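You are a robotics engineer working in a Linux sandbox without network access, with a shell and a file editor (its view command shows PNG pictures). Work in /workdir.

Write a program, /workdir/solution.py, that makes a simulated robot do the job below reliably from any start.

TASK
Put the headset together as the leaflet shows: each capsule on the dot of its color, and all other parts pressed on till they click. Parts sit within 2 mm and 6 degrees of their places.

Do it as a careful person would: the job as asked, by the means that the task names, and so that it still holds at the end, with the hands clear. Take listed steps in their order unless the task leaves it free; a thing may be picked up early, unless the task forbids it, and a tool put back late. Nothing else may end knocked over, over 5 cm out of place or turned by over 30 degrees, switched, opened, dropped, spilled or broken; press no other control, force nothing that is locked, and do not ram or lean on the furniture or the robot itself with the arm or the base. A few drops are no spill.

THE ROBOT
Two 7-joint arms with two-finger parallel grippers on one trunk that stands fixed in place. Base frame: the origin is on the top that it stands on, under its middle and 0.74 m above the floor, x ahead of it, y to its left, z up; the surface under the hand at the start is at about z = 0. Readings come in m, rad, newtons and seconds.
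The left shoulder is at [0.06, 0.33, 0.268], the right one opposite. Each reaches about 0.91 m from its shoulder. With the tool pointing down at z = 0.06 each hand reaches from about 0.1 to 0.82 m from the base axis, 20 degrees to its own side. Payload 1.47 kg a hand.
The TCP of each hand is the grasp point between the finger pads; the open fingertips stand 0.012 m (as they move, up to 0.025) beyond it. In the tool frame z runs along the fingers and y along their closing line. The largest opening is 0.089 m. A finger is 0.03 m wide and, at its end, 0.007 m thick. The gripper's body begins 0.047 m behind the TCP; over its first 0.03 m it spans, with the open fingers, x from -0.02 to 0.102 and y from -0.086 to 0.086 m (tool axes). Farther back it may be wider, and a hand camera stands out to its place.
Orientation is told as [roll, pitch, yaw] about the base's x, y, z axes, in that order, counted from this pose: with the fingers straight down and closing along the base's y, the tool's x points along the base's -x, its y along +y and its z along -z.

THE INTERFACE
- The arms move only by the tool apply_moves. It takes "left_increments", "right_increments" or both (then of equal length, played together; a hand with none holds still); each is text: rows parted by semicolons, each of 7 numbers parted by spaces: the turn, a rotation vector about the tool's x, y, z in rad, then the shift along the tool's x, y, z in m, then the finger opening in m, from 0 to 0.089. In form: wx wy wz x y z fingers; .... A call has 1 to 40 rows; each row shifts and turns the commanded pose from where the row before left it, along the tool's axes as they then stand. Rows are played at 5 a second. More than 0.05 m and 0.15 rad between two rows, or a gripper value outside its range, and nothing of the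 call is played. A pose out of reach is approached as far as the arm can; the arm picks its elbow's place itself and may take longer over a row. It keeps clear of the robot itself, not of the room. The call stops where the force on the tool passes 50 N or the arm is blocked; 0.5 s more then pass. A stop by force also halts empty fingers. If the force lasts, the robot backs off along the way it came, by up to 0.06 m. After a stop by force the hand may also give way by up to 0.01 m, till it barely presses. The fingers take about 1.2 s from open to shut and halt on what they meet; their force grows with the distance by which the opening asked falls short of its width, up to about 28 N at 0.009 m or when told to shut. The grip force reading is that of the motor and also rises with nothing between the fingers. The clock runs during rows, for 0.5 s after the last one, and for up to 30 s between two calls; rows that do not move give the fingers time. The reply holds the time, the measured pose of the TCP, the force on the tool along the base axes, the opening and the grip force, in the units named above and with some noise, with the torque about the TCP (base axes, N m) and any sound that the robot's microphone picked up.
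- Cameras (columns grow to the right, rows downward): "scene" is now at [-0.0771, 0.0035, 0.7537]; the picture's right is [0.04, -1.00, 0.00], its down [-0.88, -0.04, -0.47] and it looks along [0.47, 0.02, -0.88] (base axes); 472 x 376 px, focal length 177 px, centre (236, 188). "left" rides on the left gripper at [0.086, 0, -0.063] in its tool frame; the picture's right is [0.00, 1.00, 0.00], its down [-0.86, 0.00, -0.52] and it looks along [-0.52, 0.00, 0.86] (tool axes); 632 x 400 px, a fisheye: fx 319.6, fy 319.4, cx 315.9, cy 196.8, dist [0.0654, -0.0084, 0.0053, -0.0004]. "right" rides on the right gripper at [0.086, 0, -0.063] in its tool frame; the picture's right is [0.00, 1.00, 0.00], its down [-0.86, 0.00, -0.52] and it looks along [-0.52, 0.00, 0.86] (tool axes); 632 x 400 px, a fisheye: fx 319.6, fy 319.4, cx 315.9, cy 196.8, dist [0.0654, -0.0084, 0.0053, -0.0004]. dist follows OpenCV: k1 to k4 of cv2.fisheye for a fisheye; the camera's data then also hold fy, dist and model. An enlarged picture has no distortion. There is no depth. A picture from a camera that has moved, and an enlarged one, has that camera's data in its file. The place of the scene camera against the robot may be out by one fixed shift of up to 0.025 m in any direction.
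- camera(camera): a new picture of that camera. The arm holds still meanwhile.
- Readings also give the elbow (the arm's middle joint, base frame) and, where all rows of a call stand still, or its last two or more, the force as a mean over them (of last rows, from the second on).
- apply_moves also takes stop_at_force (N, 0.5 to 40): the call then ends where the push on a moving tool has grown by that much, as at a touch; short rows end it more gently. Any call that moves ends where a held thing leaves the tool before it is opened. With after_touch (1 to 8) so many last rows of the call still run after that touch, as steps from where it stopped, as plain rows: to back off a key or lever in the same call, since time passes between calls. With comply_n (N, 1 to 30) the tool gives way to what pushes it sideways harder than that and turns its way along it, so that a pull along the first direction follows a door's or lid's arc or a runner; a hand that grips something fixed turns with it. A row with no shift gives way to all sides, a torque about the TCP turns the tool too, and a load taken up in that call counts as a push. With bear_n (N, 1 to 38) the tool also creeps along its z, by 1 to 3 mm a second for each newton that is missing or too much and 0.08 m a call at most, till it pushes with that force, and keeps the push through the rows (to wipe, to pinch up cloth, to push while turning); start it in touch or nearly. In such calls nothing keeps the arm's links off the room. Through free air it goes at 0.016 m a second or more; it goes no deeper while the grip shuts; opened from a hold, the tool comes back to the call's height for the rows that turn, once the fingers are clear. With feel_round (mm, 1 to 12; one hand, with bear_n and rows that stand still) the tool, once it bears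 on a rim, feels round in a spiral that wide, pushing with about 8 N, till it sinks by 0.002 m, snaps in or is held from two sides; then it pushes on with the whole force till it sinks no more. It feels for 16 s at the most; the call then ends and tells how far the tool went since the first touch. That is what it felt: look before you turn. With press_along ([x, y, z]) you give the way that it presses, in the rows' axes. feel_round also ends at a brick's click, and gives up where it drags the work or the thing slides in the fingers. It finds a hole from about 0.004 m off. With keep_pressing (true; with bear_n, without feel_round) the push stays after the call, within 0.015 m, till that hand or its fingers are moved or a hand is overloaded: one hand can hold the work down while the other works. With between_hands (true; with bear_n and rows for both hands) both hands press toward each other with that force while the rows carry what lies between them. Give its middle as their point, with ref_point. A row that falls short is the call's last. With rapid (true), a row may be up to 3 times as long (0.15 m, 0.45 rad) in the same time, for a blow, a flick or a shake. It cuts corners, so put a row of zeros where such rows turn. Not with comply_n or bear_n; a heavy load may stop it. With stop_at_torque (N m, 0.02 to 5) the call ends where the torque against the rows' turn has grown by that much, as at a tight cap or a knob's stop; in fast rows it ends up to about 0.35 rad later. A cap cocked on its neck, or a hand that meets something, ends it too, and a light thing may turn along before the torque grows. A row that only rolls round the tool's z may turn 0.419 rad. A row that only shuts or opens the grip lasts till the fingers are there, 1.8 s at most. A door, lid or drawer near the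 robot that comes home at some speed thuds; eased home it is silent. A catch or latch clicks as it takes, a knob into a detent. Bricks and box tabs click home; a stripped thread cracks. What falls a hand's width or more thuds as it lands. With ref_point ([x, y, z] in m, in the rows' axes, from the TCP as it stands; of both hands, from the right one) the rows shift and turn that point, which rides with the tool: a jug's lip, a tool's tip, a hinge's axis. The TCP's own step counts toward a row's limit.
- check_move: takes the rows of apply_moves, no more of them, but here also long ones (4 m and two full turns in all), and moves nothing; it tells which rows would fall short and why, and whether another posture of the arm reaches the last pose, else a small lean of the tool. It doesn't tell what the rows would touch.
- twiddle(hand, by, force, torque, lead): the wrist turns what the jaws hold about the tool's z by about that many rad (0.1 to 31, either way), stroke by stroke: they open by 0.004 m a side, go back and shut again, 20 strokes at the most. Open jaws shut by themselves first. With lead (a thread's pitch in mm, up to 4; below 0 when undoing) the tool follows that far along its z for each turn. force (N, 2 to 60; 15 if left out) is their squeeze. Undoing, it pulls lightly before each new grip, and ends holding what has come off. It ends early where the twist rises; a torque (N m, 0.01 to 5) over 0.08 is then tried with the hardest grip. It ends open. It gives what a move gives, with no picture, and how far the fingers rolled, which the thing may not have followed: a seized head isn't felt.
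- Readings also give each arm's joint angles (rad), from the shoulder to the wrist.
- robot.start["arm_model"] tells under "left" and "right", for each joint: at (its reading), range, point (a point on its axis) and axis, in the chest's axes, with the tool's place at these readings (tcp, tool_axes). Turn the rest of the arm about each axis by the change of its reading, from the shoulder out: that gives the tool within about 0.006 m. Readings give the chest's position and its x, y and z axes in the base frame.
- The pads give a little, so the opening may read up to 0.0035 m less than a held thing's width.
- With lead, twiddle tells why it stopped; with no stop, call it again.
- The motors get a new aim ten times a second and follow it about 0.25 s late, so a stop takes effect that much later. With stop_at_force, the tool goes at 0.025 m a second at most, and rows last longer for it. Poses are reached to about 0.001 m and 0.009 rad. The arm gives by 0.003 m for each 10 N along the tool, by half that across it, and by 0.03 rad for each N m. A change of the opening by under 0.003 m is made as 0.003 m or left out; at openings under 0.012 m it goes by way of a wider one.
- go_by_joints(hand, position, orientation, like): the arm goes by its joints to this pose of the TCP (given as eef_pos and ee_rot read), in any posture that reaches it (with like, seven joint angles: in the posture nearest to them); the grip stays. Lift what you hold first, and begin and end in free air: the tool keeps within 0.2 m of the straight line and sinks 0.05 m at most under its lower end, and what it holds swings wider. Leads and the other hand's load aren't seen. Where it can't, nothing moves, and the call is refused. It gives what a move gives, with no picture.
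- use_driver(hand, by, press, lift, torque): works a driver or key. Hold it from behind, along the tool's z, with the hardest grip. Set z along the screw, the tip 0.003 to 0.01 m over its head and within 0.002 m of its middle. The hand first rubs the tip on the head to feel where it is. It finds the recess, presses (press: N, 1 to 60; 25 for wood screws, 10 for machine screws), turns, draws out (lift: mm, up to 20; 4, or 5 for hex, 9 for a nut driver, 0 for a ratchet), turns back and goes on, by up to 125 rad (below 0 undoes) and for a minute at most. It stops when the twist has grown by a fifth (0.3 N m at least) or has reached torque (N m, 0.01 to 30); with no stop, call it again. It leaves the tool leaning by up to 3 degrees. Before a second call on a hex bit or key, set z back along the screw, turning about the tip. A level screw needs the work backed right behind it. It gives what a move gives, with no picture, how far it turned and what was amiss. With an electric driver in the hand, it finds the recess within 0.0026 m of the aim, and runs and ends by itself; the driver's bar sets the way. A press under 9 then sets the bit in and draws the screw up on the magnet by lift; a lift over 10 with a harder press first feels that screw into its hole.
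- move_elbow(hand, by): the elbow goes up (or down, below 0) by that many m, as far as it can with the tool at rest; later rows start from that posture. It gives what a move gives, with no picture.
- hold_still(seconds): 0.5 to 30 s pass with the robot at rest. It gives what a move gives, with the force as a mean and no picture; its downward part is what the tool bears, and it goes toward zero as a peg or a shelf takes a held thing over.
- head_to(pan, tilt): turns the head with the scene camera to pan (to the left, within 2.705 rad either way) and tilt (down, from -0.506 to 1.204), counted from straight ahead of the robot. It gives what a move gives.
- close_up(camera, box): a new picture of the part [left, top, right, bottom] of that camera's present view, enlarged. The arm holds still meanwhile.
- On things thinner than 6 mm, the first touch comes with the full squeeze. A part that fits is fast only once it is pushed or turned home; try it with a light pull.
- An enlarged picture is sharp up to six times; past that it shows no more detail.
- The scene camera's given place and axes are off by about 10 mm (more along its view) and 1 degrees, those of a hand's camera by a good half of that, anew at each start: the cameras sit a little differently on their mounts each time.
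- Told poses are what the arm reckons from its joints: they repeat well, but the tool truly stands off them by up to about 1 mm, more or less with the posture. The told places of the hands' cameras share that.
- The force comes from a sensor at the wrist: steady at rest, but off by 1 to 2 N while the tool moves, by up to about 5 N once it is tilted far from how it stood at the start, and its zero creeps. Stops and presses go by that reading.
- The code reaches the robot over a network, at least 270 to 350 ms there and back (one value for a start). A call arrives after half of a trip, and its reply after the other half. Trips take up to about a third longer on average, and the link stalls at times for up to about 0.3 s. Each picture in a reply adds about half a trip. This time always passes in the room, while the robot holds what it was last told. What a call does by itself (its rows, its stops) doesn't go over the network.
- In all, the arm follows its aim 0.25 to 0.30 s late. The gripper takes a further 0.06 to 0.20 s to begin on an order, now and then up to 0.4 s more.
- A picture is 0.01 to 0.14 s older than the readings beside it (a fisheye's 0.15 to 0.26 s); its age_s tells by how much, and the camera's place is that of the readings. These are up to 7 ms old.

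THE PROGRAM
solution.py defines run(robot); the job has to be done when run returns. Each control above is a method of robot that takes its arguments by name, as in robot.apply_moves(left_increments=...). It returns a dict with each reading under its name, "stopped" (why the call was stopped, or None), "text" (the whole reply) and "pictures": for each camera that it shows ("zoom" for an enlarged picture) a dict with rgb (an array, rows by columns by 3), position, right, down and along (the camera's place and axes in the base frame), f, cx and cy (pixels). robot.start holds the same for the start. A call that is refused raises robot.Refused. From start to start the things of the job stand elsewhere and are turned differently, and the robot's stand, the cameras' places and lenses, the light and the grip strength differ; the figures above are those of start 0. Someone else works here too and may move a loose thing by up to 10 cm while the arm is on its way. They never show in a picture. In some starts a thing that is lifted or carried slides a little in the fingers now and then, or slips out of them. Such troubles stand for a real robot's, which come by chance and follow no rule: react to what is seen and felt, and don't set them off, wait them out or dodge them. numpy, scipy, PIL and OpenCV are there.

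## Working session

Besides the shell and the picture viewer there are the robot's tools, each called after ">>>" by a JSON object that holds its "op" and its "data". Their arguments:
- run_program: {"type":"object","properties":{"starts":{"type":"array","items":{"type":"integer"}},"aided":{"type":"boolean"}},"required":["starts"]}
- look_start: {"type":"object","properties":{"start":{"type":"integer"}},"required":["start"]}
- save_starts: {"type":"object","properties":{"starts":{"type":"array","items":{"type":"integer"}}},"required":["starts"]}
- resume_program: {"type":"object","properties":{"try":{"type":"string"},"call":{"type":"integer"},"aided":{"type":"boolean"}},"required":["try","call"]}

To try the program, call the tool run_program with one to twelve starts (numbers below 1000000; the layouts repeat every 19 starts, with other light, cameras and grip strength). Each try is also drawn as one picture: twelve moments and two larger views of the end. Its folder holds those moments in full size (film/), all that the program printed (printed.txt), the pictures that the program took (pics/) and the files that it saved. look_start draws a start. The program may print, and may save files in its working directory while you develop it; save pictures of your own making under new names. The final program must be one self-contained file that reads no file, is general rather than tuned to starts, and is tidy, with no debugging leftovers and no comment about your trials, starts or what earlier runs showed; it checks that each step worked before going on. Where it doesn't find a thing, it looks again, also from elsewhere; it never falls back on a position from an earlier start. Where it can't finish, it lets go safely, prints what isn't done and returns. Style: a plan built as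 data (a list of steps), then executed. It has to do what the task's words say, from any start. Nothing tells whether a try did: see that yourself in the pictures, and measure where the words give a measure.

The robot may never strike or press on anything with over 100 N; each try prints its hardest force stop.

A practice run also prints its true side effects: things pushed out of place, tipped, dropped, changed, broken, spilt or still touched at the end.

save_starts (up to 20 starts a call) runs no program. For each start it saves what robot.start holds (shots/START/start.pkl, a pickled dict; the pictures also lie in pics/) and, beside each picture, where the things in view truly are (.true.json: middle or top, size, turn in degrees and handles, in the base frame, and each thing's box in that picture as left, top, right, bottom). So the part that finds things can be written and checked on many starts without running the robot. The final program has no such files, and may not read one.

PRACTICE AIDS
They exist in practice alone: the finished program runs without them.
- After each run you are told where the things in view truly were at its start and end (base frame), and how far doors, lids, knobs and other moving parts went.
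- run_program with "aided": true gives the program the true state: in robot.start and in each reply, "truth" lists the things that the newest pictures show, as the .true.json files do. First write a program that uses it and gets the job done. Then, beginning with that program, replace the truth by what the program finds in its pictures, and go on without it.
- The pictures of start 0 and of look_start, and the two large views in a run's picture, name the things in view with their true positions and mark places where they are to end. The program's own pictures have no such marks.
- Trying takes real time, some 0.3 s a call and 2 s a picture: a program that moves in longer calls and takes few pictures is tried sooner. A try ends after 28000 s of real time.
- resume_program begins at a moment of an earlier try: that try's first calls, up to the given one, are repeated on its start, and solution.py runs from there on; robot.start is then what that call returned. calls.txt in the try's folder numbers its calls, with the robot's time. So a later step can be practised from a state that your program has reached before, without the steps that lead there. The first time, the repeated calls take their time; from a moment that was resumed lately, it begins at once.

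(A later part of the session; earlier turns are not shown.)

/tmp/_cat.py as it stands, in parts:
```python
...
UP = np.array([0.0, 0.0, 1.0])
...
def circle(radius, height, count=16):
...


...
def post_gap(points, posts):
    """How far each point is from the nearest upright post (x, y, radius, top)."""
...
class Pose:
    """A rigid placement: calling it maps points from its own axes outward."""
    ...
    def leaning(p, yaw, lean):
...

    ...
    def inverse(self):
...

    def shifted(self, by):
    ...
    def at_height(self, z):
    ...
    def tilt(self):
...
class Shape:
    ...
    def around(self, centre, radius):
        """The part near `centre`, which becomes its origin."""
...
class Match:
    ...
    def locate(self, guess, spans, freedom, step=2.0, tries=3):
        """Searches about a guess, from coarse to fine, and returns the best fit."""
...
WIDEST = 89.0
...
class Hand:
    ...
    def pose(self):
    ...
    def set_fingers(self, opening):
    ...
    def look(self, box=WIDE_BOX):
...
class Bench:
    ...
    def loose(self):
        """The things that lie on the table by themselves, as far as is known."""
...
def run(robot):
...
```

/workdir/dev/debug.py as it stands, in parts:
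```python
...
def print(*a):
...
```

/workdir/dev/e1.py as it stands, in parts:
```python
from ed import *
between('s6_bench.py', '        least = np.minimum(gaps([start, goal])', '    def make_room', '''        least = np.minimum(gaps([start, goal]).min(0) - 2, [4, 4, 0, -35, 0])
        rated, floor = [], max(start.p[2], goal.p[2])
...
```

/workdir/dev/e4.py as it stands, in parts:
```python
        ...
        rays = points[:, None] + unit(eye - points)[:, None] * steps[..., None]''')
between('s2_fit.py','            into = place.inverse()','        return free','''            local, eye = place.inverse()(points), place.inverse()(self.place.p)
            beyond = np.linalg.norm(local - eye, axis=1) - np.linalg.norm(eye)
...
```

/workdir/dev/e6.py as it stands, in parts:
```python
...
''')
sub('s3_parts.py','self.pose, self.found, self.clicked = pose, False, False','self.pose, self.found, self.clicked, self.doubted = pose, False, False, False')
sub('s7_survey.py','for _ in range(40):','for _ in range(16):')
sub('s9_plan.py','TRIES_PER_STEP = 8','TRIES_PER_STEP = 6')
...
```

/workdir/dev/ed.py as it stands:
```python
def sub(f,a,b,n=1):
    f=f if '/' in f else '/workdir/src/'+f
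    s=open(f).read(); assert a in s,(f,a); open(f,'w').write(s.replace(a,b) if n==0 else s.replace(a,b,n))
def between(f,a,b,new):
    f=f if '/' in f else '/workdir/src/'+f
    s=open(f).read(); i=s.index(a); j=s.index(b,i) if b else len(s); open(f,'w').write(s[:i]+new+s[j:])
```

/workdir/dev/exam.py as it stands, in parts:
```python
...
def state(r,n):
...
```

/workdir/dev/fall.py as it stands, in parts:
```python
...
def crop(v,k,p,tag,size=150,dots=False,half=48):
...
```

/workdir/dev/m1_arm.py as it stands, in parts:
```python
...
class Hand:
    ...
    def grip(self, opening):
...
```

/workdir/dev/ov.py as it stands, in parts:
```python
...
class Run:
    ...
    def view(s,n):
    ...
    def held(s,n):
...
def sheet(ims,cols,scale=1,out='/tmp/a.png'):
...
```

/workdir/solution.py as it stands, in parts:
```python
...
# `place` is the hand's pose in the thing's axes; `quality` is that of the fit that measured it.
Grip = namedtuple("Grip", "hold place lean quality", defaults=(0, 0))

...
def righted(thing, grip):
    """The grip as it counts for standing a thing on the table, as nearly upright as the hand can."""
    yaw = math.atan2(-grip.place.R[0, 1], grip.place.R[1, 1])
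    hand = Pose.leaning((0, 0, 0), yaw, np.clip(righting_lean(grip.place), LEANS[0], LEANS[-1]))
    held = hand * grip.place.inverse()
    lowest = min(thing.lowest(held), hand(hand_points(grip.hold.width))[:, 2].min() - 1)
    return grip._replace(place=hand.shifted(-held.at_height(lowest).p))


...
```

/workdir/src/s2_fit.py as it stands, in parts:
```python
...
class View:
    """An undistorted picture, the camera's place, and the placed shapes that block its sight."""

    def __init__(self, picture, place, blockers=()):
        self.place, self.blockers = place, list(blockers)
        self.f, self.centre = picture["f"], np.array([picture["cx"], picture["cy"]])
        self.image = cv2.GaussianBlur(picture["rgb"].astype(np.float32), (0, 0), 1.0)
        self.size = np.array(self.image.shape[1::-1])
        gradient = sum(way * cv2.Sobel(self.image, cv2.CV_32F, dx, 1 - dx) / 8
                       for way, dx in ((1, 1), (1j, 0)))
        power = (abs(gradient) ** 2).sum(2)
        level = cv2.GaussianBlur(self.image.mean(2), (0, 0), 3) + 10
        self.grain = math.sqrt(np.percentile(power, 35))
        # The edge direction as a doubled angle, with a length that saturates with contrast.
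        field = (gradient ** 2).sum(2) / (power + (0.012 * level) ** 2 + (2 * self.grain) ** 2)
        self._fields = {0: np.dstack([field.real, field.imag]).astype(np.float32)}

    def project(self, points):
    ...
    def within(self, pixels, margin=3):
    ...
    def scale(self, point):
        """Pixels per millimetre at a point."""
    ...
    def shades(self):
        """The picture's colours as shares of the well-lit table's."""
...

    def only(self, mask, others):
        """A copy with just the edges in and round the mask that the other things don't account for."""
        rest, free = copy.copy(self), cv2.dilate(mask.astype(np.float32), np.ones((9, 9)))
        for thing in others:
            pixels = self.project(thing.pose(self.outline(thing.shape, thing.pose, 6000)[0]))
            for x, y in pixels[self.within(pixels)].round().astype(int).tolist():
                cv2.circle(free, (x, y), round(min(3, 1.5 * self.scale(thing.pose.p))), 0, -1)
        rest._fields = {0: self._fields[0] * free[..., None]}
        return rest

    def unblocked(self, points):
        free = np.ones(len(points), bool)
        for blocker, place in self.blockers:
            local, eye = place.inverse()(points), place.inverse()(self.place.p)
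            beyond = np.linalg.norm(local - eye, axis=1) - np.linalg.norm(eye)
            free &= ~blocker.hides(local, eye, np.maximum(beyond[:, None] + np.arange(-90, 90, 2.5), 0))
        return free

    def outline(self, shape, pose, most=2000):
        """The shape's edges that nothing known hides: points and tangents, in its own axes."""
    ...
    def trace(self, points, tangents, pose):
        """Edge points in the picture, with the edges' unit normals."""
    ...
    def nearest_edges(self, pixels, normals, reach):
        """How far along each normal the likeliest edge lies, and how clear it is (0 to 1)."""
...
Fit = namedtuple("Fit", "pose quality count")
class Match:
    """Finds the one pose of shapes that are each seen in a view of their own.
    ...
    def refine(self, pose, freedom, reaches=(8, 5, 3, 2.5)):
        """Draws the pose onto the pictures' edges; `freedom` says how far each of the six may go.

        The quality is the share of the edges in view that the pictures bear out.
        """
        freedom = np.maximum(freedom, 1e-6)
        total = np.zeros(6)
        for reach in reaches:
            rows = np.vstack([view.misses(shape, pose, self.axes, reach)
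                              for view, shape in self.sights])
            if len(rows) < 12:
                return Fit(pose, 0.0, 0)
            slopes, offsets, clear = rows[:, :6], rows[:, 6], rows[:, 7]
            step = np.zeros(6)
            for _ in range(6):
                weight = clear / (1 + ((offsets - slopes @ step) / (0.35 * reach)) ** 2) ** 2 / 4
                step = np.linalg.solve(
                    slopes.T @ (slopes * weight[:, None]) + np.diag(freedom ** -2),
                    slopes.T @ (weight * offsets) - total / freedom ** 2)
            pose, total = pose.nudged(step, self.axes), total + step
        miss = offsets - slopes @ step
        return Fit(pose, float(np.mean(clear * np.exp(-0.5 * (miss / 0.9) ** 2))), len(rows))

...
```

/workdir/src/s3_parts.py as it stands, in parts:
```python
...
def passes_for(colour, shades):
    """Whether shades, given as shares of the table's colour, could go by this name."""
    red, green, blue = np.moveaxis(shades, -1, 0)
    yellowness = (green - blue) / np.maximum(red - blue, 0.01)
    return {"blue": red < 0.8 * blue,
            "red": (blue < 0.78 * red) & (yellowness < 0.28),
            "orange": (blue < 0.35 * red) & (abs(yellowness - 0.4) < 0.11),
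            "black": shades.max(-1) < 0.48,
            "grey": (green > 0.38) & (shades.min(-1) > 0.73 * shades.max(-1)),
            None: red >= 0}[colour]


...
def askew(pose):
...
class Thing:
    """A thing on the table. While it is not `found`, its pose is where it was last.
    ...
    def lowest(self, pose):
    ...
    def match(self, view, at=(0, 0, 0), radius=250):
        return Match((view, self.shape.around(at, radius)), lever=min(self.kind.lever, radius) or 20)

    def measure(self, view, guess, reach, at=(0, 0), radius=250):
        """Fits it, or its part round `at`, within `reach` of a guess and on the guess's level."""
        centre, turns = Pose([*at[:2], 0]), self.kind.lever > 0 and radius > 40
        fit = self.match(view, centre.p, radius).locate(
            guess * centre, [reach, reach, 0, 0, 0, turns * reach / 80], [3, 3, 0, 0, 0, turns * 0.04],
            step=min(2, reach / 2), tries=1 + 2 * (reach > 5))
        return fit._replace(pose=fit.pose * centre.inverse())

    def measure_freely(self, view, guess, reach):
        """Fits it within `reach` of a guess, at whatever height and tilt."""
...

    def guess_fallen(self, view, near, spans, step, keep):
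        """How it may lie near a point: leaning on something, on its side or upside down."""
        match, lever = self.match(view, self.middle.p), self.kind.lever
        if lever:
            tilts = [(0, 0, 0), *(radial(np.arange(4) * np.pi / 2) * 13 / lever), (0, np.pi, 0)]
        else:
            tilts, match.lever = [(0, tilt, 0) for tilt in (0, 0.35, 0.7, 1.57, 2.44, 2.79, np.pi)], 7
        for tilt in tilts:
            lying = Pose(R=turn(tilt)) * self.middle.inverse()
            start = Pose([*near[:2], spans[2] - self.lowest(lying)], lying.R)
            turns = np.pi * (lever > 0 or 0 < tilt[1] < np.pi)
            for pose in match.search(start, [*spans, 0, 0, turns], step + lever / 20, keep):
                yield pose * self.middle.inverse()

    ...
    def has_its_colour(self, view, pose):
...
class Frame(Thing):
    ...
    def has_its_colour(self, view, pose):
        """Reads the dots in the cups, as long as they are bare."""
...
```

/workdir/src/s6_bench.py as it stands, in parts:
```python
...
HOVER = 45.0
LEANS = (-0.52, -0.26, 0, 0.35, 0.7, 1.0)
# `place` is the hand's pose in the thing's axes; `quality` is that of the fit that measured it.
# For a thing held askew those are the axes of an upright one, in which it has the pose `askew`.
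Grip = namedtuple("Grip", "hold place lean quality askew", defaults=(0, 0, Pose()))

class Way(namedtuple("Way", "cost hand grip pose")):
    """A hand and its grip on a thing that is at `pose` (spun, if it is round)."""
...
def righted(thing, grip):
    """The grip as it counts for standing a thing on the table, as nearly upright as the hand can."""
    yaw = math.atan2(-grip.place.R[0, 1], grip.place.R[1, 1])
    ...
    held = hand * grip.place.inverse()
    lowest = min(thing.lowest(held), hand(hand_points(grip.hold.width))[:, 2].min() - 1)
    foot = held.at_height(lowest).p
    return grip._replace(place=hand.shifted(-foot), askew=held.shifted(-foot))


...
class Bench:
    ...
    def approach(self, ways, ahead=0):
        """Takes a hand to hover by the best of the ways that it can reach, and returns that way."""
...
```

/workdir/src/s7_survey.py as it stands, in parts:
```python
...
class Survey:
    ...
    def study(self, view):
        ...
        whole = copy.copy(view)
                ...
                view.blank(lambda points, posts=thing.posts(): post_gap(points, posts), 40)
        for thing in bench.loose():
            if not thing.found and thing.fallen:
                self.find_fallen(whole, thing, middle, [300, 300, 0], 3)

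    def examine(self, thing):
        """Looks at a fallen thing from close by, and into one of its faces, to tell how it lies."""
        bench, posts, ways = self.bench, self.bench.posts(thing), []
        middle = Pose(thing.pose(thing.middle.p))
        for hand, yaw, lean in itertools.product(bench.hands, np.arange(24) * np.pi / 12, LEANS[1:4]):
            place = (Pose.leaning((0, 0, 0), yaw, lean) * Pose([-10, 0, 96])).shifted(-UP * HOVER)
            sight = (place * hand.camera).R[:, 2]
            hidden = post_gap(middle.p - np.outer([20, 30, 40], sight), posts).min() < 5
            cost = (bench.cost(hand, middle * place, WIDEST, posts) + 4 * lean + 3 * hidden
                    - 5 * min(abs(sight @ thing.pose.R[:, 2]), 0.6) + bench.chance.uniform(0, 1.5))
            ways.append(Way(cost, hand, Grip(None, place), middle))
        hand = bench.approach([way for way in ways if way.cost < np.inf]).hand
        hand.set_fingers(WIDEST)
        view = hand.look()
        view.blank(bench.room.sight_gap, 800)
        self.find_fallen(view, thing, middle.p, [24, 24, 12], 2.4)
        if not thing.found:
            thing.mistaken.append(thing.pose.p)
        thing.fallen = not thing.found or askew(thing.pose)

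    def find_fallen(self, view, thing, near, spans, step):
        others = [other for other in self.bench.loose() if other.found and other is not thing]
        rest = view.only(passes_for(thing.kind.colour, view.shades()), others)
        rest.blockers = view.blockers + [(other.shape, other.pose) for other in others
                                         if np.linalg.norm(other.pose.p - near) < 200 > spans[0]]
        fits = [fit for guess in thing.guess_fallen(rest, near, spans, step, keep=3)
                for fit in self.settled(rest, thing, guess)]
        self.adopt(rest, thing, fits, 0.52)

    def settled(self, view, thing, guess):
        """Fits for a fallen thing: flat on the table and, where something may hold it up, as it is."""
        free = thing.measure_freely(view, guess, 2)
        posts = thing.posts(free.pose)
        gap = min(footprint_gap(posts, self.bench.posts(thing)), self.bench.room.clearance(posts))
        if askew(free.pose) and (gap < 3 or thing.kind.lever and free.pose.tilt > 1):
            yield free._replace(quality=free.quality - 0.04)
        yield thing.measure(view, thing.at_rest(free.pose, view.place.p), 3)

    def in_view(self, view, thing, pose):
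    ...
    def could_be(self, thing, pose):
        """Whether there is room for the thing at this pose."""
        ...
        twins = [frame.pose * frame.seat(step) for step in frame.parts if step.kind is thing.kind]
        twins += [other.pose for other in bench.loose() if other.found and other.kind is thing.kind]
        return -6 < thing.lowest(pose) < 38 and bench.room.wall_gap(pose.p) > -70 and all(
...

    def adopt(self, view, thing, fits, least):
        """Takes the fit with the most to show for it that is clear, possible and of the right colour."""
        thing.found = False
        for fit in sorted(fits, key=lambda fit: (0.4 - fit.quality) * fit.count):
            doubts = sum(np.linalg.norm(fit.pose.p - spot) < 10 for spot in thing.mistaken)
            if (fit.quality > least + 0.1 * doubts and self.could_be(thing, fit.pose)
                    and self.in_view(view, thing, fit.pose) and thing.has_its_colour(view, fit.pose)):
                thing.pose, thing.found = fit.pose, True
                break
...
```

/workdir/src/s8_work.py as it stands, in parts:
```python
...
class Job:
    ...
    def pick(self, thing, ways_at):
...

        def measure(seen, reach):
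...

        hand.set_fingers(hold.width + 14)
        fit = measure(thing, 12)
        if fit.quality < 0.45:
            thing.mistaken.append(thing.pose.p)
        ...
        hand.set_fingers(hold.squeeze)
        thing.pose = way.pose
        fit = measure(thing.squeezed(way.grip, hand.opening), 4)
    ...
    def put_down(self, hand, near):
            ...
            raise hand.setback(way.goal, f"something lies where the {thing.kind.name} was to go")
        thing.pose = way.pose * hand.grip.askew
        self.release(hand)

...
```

View /tmp/a.png

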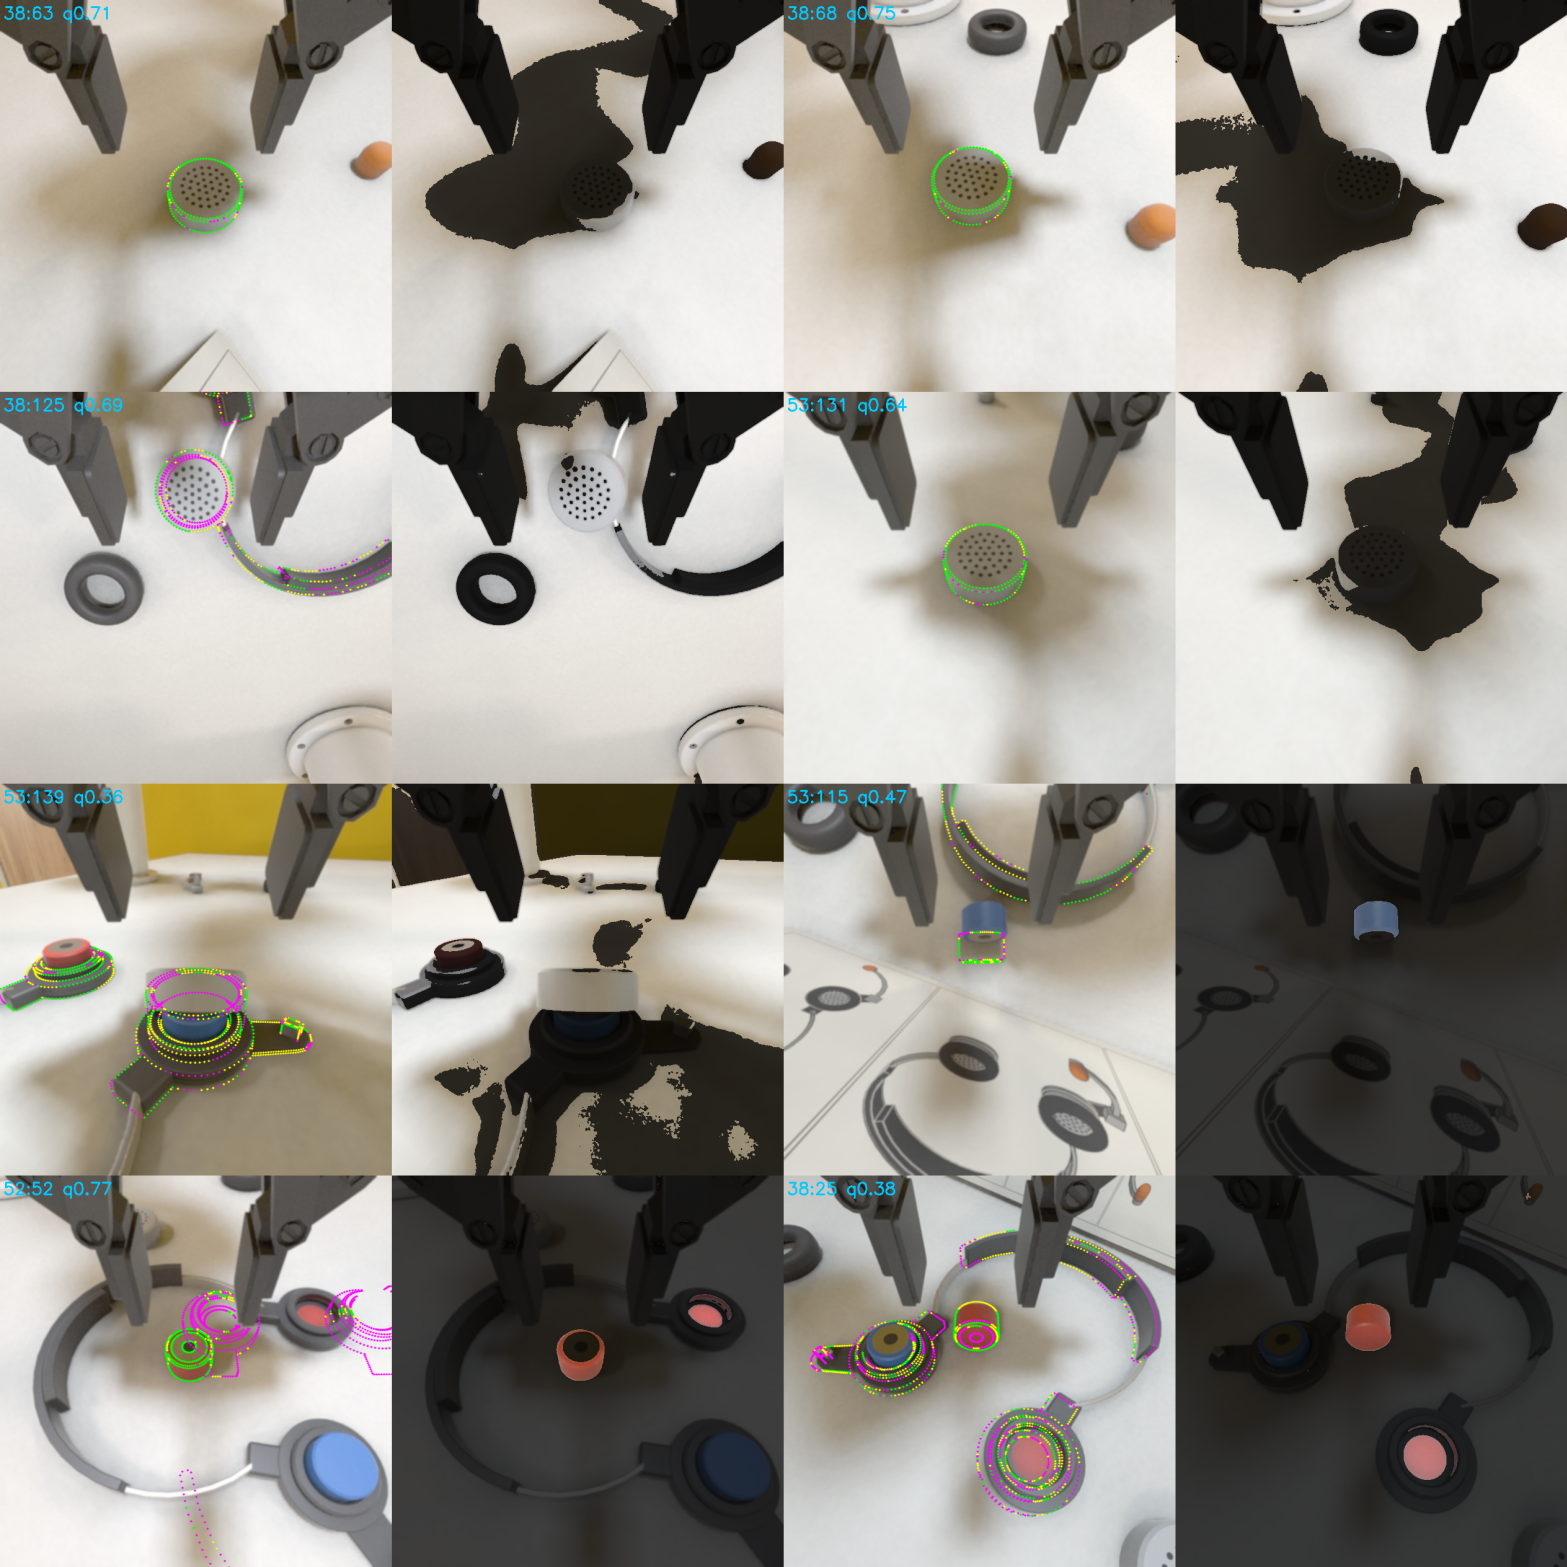

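```bash
cd /workdir/dev; cat > /tmp/e5.py <<'EOF'
from ed import *
between('s2_fit.py','    def only(self, mask, others):','    def unblocked(self','''    def only(self, mask):
        """A copy that has edges only where the mask is set."""
        rest = copy.copy(self)
        rest._fields = {0: self._fields[0] * mask.astype(np.float32)[..., None]}
        return rest

    def without(self, things):
        """A copy that lacks just those edges which these things account for."""
        free = np.ones(self.image.shape[:2], np.uint8)
        for thing in things:
            pixels = self.project(thing.pose(self.outline(thing.shape, thing.pose, 6000)[0]))
            for x, y in pixels[self.within(pixels)].round().astype(int).tolist():
                cv2.circle(free, (x, y), round(min(3, 1.5 * self.scale(thing.pose.p))), 0, -1)
        return self.only(free)

''')
sub('s7_survey.py','''                self.find_fallen(whole, thing, middle, [300, 300, 0], 3)
''','''                coloured = passes_for(thing.kind.colour, view.shades()).astype(np.uint8)
                self.find_fallen(whole.only(cv2.dilate(coloured, np.ones((21, 21)))), thing, middle, [300, 300, 0], 3)
''')
between('s7_survey.py','        others = [other for other in self.bench.loose() if other.found and other is not thing]','        fits = [fit for guess','''        rest = view.without(other for other in self.bench.loose() if other.found and other is not thing)
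''')
sub('s7_survey.py','keep=3)','keep=2)')
sub('s3_parts.py','''            "grey": (green > 0.38) & (shades.min(-1) > 0.73 * shades.max(-1)),''','''            "grey": (green > 0.3) & (shades.min(-1) > 0.6 * shades.max(-1)),''')
EOF
PYTHONPATH=. python3 /tmp/e5.py; cat > /tmp/t3.py <<'EOF'
import sys; sys.path.insert(0,'/workdir/dev')
from exam import *
import cProfile,pstats
r=Run('035_start38'); n=125
v=r.view(n); k,p,q=v.fits[0]
s=state(r,n); t=Thing(KINDS[k],p); t.fallen=True; s.bench.things.append(t)
s.in_view=lambda *a:True
keep=[]; s.adopt=lambda view,th,fits,least:(keep.extend(fits),Survey.adopt(s,view,th,fits,least))
cProfile.run('s.find_fallen(v,t,p(t.middle.p)+[5,-4,0],[24,24,12],2.4)','/tmp/prof')
pstats.Stats('/tmp/prof').sort_stats('cumtime').print_stats(22)
for f in sorted(keep,key=lambda f:(0.4-f.quality)*f.count)[:3]: print(f.quality,f.pose.p,f.pose.tilt,t.lowest(f.pose),s.could_be(t,f.pose),t.has_its_colour(v,f.pose))
EOF
python3 /tmp/t3.py | cut -c1-150
```

```text
Fri Dec 25 04:48:31 2026    /tmp/prof

         1098381 function calls in 21.459 seconds

   Ordered by: cumulative time
   List reduced from 234 to 22 due to restriction <22>

   ncalls  tottime  percall  cumtime  percall filename:lineno(function)
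        1    0.000    0.000   21.459   21.459 {built-in method builtins.exec}
        1    0.000    0.000   21.458   21.458 <string>:1(<module>)
        1    0.000    0.000   21.458   21.458 /tmp/_cat.py:1394(find_fallen)
       48    0.153    0.003   20.364    0.424 /tmp/_cat.py:443(search)
     1750    0.142    0.000   19.700    0.011 /tmp/_cat.py:433(scores)
       40    0.001    0.000   18.335    0.458 /tmp/_cat.py:1400(settled)
       28    0.004    0.000   18.300    0.654 /tmp/_cat.py:482(locate)
       14    0.005    0.000   17.763    1.269 /tmp/_cat.py:668(measure_freely)
     1960    0.036    0.000   10.596    0.005 {built-in method builtins.sum}
     3694    0.025    0.000   10.446    0.003 /tmp/_cat.py:437(<genexpr>)
     1847    6.888    0.004   10.134    0.005 /tmp/_cat.py:379(agreement)
     1863    0.095    0.000    9.517    0.005 /tmp/_cat.py:367(outline)
     3726    1.234    0.000    7.296    0.002 /tmp/_cat.py:230(hides)
     1863    0.181    0.000    5.908    0.003 /tmp/_cat.py:359(unblocked)
     3726    4.727    0.001    5.885    0.002 /tmp/_cat.py:216(contains)
     1863    0.575    0.000    3.433    0.002 /tmp/_cat.py:241(seen_from)
       15    0.001    0.000    3.046    0.203 /tmp/_cat.py:674(guess_fallen)
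     2295    2.374    0.001    2.374    0.001 {remap}
       28    0.032    0.001    0.972    0.035 /tmp/_cat.py:459(refine)
      112    0.015    0.000    0.896    0.008 /tmp/_cat.py:408(misses)
   107521    0.737    0.000    0.737    0.000 {method 'reduce' of 'numpy.ufunc' objects}
       14    0.001    0.000    0.552    0.039 /tmp/_cat.py:660(measure)


0.7151510683904245 [284.84 114.49   5.72] 0.2377119077256378 0.183532516395144 False True
0.7109405053962807 [284.84 114.49   5.71] 0.2380272456925823 0.17405750619343863 False True
0.5484784184907503 [285.89 116.22   4.88] 0.14569788254267793 1.4721107031051517 False True
```

```bash
cd /workdir/dev; cat > /tmp/e6.py <<'EOF'
from ed import *
between('s3_parts.py','    def measure_freely(self','    def guess_fallen','''    def measure_freely(self, view, guess, reach):
        """Fits it within `reach` of a guess, at whatever height and tilt."""
        match, turns = self.match(view, self.middle.p), np.array([1, 1, self.kind.lever > 0])
        match.axes = guess.R
        fit = match.locate(guess * self.middle, [reach] * 3 + [*turns * reach / 60],
                           [10] * 3 + [*turns * 0.2], tries=1)
        return fit._replace(pose=fit.pose * self.middle.inverse())

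''')
EOF
PYTHONPATH=. python3 /tmp/e6.py; (OMP_NUM_THREADS=1 python3 exam.py 035_start38 > /tmp/o1 2>&1 &  OMP_NUM_THREADS=1 python3 exam.py 035_start52 035_start53 035_start54 036_start75 036_start39 > /tmp/o2 2>&1; wait); cat /tmp/o1 /tmp/o2
```

```text
38 9 blue capsule U U  6.4s U:0.76/307 F:0.60/127 S:0.37/297 L:0.36/271
38 25 red capsule F S XXX 6.4s S:0.66/134 F:0.46/127 U:0.31/307
38 36 red capsule S S  6.5s S:0.79/305 F:0.31/140 U:0.20/282
38 40 red capsule U U  6.3s U:0.83/306 F:0.69/127 S:0.40/144
38 47 grille L L  7.4s L:0.68/179 F:0.36/284 U:0.25/175 S:0.10/157
38 63 grille U U  6.9s U:0.66/194 F:0.29/310 S:0.22/292
38 66 grille N N  8.0s U:0.26/193 F:0.19/309 S:0.18/292
38 68 grille U U  7.4s U:0.72/194 F:0.32/308 S:0.21/166
38 119 grille L L  7.6s L:0.74/188 U:0.45/144 S:0.27/125 F:0.32/320
38 122 grille U U  8.5s U:0.63/194 S:0.21/168 F:0.25/310
38 125 grille L L  7.3s L:0.71/188 U:0.51/164 F:0.31/320 S:0.15/267
38 157 grille S S  7.7s S:0.66/186 L:0.28/178 U:0.20/173 F:0.21/293
38 177 grille S S  7.0s S:0.70/308 U:0.36/173 F:0.30/288
38 180 grille F F  7.2s F:0.77/291 U:0.52/167 S:0.19/178
38 183 grille S N XXX 6.6s S:0.48/191 U:0.29/184 F:0.25/279
38 186 grille U U  7.9s U:0.72/195 S:0.26/170 F:0.30/308
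38 195 cushion F N XXX 4.1s F:0.48/328 L:0.47/168 U:0.34/154 S:0.20/107
38 199 cushion F F  6.7s F:0.71/287 U:0.48/173 S:0.13/168
38 205 cushion F F  6.8s F:0.66/298 U:0.49/173 S:0.09/150
38 208 cushion S N XXX 7.6s S:0.41/170 U:0.19/173 F:0.15/283
38 211 cushion U N XXX 7.2s U:0.58/174 F:0.41/286 S:0.13/175
38 213 cushion U U  7.9s U:0.71/168 S:0.25/178 F:0.31/327
38 221 cushion L L  7.2s L:0.56/174 F:0.29/134 U:0.23/172 S:0.12/175
38 224 cushion U U  7.4s U:0.57/174 F:0.37/291 S:0.26/158 L:0.26/185
38 226 cushion U U  8.1s U:0.72/170 F:0.30/329 S:0.19/174
38 237 boom L N XXX 14.3s U:0.26/328 L:0.24/311 F:0.24/334
38 240 boom U U  20.1s U:0.80/281 L:0.25/273 F:0.24/307
38 254 foam N N  3.2s F:0.44/133 L:0.39/98 S:0.32/65 U:0.25/98
6 of 28
52 12 blue capsule F F  6.5s F:0.60/139 U:0.49/283 S:0.24/127
52 43 blue capsule F F  6.8s U:0.50/306 F:0.59/126 S:0.27/270
52 52 red capsule U U  6.2s U:0.56/306 F:0.56/127 S:0.30/134 L:0.20/281
52 73 grille L L  7.9s L:0.68/182 F:0.43/320 S:0.40/72 U:0.36/190
52 76 grille U U  7.0s U:0.65/194 F:0.27/308 S:0.22/292
52 87 grille F F  7.6s F:0.69/308 U:0.55/193 S:0.23/167
52 107 grille F F  7.0s F:0.73/290 U:0.41/168 S:0.25/180
53 8 blue capsule S S  5.9s S:0.61/144 F:0.25/127 U:0.19/283
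53 11 blue capsule S S  6.7s S:0.66/277 F:0.39/124 U:0.26/304
53 115 blue capsule S N XXX 6.9s F:0.35/125 S:0.34/154 U:0.22/305
53 118 blue capsule U U  6.7s U:0.77/306 F:0.52/127 S:0.25/122
53 127 red capsule U U  6.6s U:0.70/306 F:0.47/127 S:0.33/142 L:0.27/284
53 131 grille U U  7.2s U:0.64/194 S:0.21/168 F:0.27/308
53 139 grille L N XXX 6.7s L:0.34/167 F:0.22/168 U:0.20/169 S:0.19/171
53 145 grille L N XXX 7.4s L:0.24/187 F:0.30/289 S:0.20/170 U:0.21/194
53 148 grille U U  7.5s U:0.74/193 S:0.23/167 F:0.29/308
53 155 grille F F  5.8s F:0.73/319 U:0.30/144 S:0.19/136
53 157 grille F F  6.6s F:0.71/308 U:0.48/194 S:0.24/170
54 16 blue capsule S S  6.0s S:0.58/127 F:0.31/126 L:0.26/124 U:0.20/283
54 20 blue capsule S N XXX 6.4s F:0.27/72 S:0.28/122 U:0.23/270
54 48 blue capsule S S  7.1s S:0.52/127 F:0.36/127 U:0.31/293
54 71 blue capsule S S  6.7s S:0.74/305 F:0.37/271 L:0.34/271 U:0.25/286
54 78 blue capsule N N  7.2s F:0.30/111 S:0.30/123 L:0.18/284 U:0.14/306
75 34 cushion F F  7.4s F:0.68/316 U:0.44/179 S:0.28/176
75 35 cushion F F  8.3s F:0.67/310 U:0.44/179 S:0.19/177
39 52 cushion U N XXX 6.3s U:0.62/177 L:0.33/89 F:0.29/125 S:0.21/167
39 54 cushion U U  7.3s U:0.61/170 F:0.26/329 S:0.19/282
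39 61 cushion U F XXX 6.8s F:0.64/418 U:0.80/148 S:0.24/104
39 64 cushion S S  6.7s S:0.57/170 U:0.22/160 F:0.18/264
39 67 cushion U U  6.8s U:0.71/178 F:0.35/313 S:0.18/174
39 69 cushion U U  7.5s U:0.65/173 S:0.24/178 F:0.26/324
6 of 31
```

```bash
cd /workdir/dev; python3 mont.py 2>/dev/null; python3 - <<'EOF'
import cv2,numpy as np
a=cv2.imread('/tmp/a38.png'); b=cv2.imread('/tmp/a52.png'); cv2.imwrite('/tmp/a.png',np.vstack([a,b]))
EOF
```

```text
(no output)
```

View /tmp/a.png

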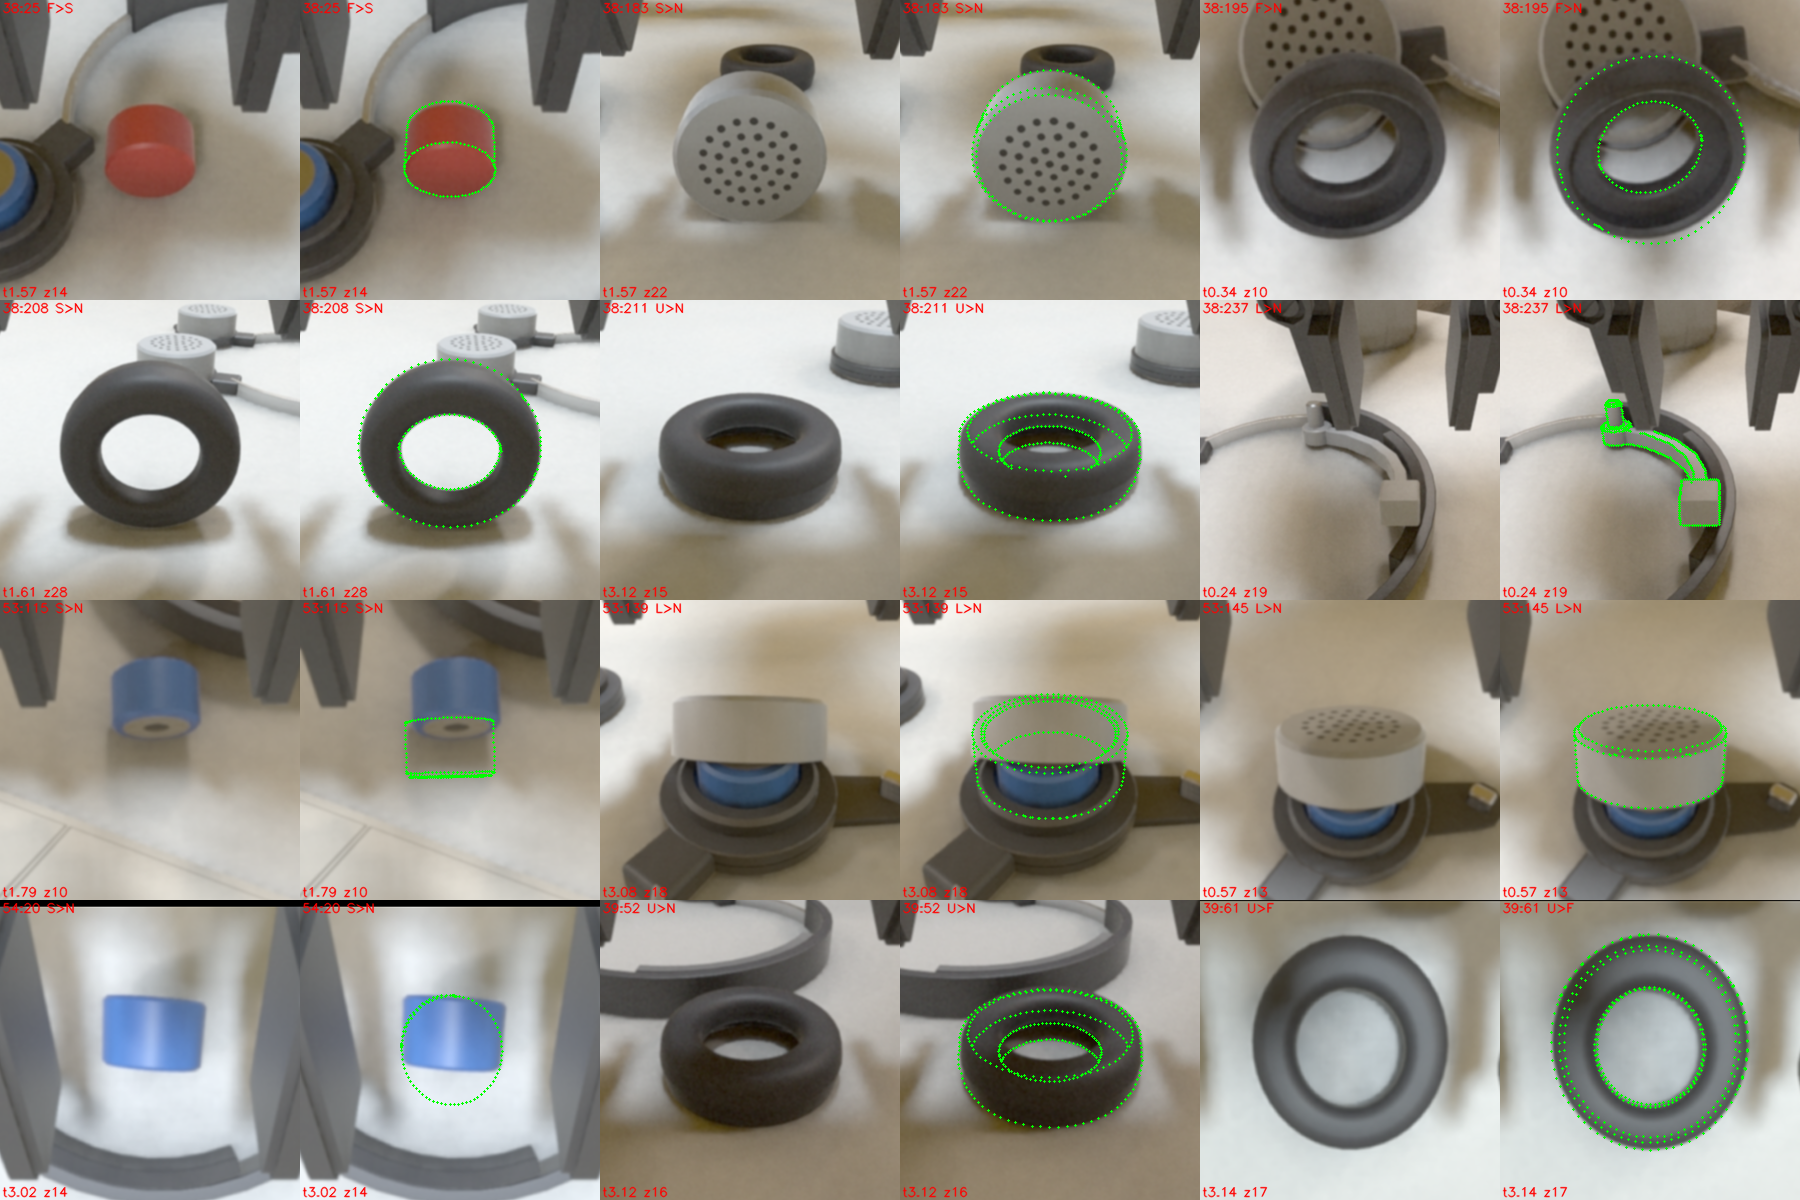

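```bash
cd /workdir/dev; cat > /tmp/e7.py <<'EOF'
from ed import *
sub('s6_bench.py','''# For a thing held askew those are the axes of an upright one, in which it has the pose `askew`.
Grip = namedtuple("Grip", "hold place lean quality askew", defaults=(0, 0, Pose()))''','''Grip = namedtuple("Grip", "hold place lean quality", defaults=(0, 0))''')
sub('s6_bench.py','''    foot = held.at_height(lowest).p
    return grip._replace(place=hand.shifted(-foot), askew=held.shifted(-foot))''','''    return grip._replace(place=hand.shifted(-held.at_height(lowest).p))''')
sub('s8_work.py','way.pose * hand.grip.askew','way.pose')
sub('s2_fit.py','''    """An undistorted picture, the camera's place, and the placed shapes that block its sight."""
''','''    """An undistorted picture, the camera's place, and the placed shapes that block its sight.

    What is fitted to it also has to fit its `companions`, which show the same from elsewhere.
    """
''')
sub('s2_fit.py','self.place, self.blockers = place, list(blockers)','self.place, self.blockers, self.companions = place, list(blockers), []')
sub('s2_fit.py','''        miss = offsets - slopes @ step
        return Fit(pose, float(np.mean(clear * np.exp(-0.5 * (miss / 0.9) ** 2))), len(rows))''',
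'''        miss = (offsets - slopes @ step) / (0.4 + 0.5 * len(self.sights))
        return Fit(pose, float(np.mean(clear * np.exp(-0.5 * miss ** 2))), len(rows))''')
between('s2_fit.py','            pixels = self.project(thing.pose(self.outline(thing.shape','        return self.only(free)','''            pixels, normals = self.trace(*self.outline(thing.shape, thing.pose, 6000), thing.pose)
            if len(pixels):
                offsets, clear = self.nearest_edges(pixels, normals, 2.5)
                pixels = (pixels + normals * offsets[:, None])[self.within(pixels) & (clear > 0.4)]
            for x, y in pixels.round().astype(int).tolist():
                cv2.circle(free, (x, y), 2, 0, -1)
''')
sub('s3_parts.py','''        return Match((view, self.shape.around(at, radius)), lever=min(self.kind.lever, radius) or 20)
''','''        shape = self.shape.around(at, radius)
        return Match(*((each, shape) for each in (view, *view.companions)),
                     lever=min(self.kind.lever, radius) or 20)
''')
sub('s3_parts.py','self.kind.lever > 0 and radius > 40','(self.kind.lever > 0 or guess.tilt > 1) and radius > 40')
between('s7_survey.py','        for thing in bench.loose():\n            if not thing.found and thing.fallen:','    def settled(self','''        for thing in bench.loose():
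            if not thing.found and thing.fallen:
                coloured = passes_for(thing.kind.colour, view.shades()).astype(np.uint8)
                rest = whole.only(cv2.dilate(coloured, np.ones((21, 21)))).without(self.others(thing))
                self.adopt(view, thing, self.fallen_fits(rest, thing, middle, [300, 300, 0], 3), 0.5)

    def others(self, thing):
        return [other for other in self.bench.loose() if other.found and other is not thing]

    def viewpoints(self, thing, earlier):
        """Ways to look at a thing from close by, at a slant and not as in the earlier views."""
        bench, posts, middle = self.bench, self.bench.posts(thing), Pose(thing.pose(thing.middle.p))
        for hand, yaw, lean in itertools.product(bench.hands, np.arange(24) * np.pi / 12, LEANS[1:4]):
            place = (Pose.leaning((0, 0, 0), yaw, lean) * Pose([-10, 0, 96])).shifted(-UP * HOVER)
            sight = (place * hand.camera).R[:, 2]
            hidden = post_gap(middle.p - np.outer([20, 30, 40], sight), posts).min() < 5
            alike = sum(max(0, sight @ view.place.R[:, 2] - 0.6) for view in earlier)
            cost = bench.cost(hand, middle * place, WIDEST, posts) + bench.chance.uniform(0, 1)
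            if cost < np.inf:
                yield Way(cost + 4 * lean + 3 * hidden + 10 * alike, hand, Grip(None, place), middle)

    def examine(self, thing):
        """Looks at a fallen thing from two sides, to tell how it lies."""
        views = []
        for _ in range(2):
            hand = self.bench.approach(list(self.viewpoints(thing, views))).hand
            hand.set_fingers(WIDEST)
            views.append(hand.look().without(self.others(thing)))
        view, *view.companions = views
        fits = self.fallen_fits(view, thing, thing.pose(thing.middle.p), [24, 24, 12], 2.4)
        self.adopt(view, thing, fits, 0.45, by_colour=False)
        if not thing.found:
            thing.mistaken.append(thing.pose.p)
        thing.fallen = not thing.found or askew(thing.pose)

    def fallen_fits(self, view, thing, near, spans, step):
        return [fit for guess in thing.guess_fallen(view, near, spans, step)
                for fit in self.settled(view, thing, guess)]

''')
sub('s3_parts.py','def guess_fallen(self, view, near, spans, step, keep):','def guess_fallen(self, view, near, spans, step):')
sub('s3_parts.py','step + lever / 20, keep):','step + lever / 20, keep=2):')
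sub('s7_survey.py','def adopt(self, view, thing, fits, least):','def adopt(self, view, thing, fits, least, by_colour=True):')
sub('s7_survey.py','''                    and self.in_view(view, thing, fit.pose) and thing.has_its_colour(view, fit.pose)):''',
'''                    and self.in_view(view, thing, fit.pose)
                    and (not by_colour or thing.has_its_colour(view, fit.pose))):''')
sub('s7_survey.py','''        twins += [other.pose for other in bench.loose() if other.found and other.kind is thing.kind]''','''        twins += [other.pose for other in self.others(thing) if other.kind is thing.kind]''')
sub('s8_work.py','''        fit = measure(thing, 12)
        if fit.quality < 0.45:''','''        fit = measure(thing, 4 if lay_askew else 12)
        if fit.quality < (0.35 if lay_askew else 0.45):''')
sub('/workdir/dev/exam.py',"s.adopt=lambda view,th,fits,least:(keep.extend(fits),Survey.adopt(s,view,th,fits,least))","")
sub('/workdir/dev/exam.py',"s.find_fallen(v,t,p(t.middle.p)+[5,-4,0],[24,24,12],2.4)","keep=s.fallen_fits(v.without(s.others(t)),t,p(t.middle.p)+[5,-4,0],[24,24,12],2.4); s.adopt(v,t,keep,.45,False)")
sub('/workdir/dev/exam.py',"25F","25S")
EOF
PYTHONPATH=. python3 /tmp/e7.py; (OMP_NUM_THREADS=1 python3 exam.py 035_start38 > /tmp/o1 2>&1 &  OMP_NUM_THREADS=1 python3 exam.py 035_start52 035_start53 035_start54 036_start75 036_start39 > /tmp/o2 2>&1; wait); cat /tmp/o1 /tmp/o2 | grep -E "XXX| of |Error|line| L |N N"
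```

```text
38 47 grille L L  7.3s L:0.69/179 F:0.36/284 U:0.24/175 S:0.10/158
38 66 grille N N  7.8s U:0.26/193 F:0.19/308 S:0.18/291
38 119 grille L L  7.6s L:0.58/179 U:0.44/144 S:0.27/125 F:0.32/320
38 125 grille L L  7.3s L:0.72/188 U:0.50/164 F:0.32/320 S:0.17/267
38 221 cushion L L  7.1s L:0.56/176 F:0.29/134 U:0.23/172 S:0.13/173
38 237 boom L L  15.1s L:0.55/391 U:0.27/273 F:0.24/331
38 254 foam N F XXX 3.3s F:0.45/133 L:0.40/98 S:0.27/71 U:0.29/98
1 of 28
52 43 blue capsule F U XXX 6.6s U:0.50/306 F:0.59/126 S:0.27/270
52 73 grille L L  7.9s L:0.72/182 F:0.42/320 S:0.39/71 U:0.38/191
53 115 blue capsule S N XXX 6.5s F:0.34/125 S:0.32/154 U:0.22/305
53 139 grille L N XXX 7.4s L:0.37/167 F:0.18/128 U:0.20/169 S:0.19/171
53 145 grille L N XXX 7.1s F:0.36/289 U:0.26/194 L:0.25/194 S:0.23/171
54 20 blue capsule S N XXX 6.0s S:0.34/122 F:0.26/72 U:0.23/270
54 78 blue capsule N N  6.5s F:0.42/112 S:0.36/269 L:0.23/293 U:0.18/306
39 61 cushion U F XXX 7.1s F:0.64/418 U:0.80/148 S:0.27/102
6 of 31
```

```bash
cd /workdir/dev; sed -i 's/key=lambda fit: (0.4 - fit.quality) \* fit.count/key=lambda fit: -fit.quality * fit.count ** 0.1/' ../src/s7_survey.py; cat > /tmp/t3.py <<'EOF'
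import sys; sys.path.insert(0,'/workdir/dev')
from exam import *
ims=[]
for run_,n in [('035_start53',145),('035_start53',139),('035_start54',20)]:
    r=Run(run_); v=r.view(n); k,p,q=v.fits[0]
    s=state(r,n); t=Thing(KINDS[k],p); t.fallen=True; s.bench.things.append(t)
    print(p.p,p.tilt,t.lowest(p),q)
    w=v.without(s.others(t))
    g=list(t.guess_fallen(w,p(t.middle.p)+[5,-4,0],[24,24,12],2.4))
    for x in g[:8]:
        f=t.measure_freely(w,x,2)
        ims.append(crop(v,k,x,f'{x.tilt:.2f} low {t.lowest(x):.0f}\nq{f.quality:.2f} t{f.pose.tilt:.2f}',size=200,dots=True))
sheet(ims,8)
EOF
python3 /tmp/t3.py
```

```text
[369.84  45.33  12.71] 0.5719308484583635 0.0005993800872783339 0.7446874911419954
[367.28  50.09  18.36] 3.0819695272197816 0.47928902981793087 0.36332090941186546
[ 288.81 -111.22   13.51] 3.022412925814542 -4.8177128351962 0.423010316452078
```

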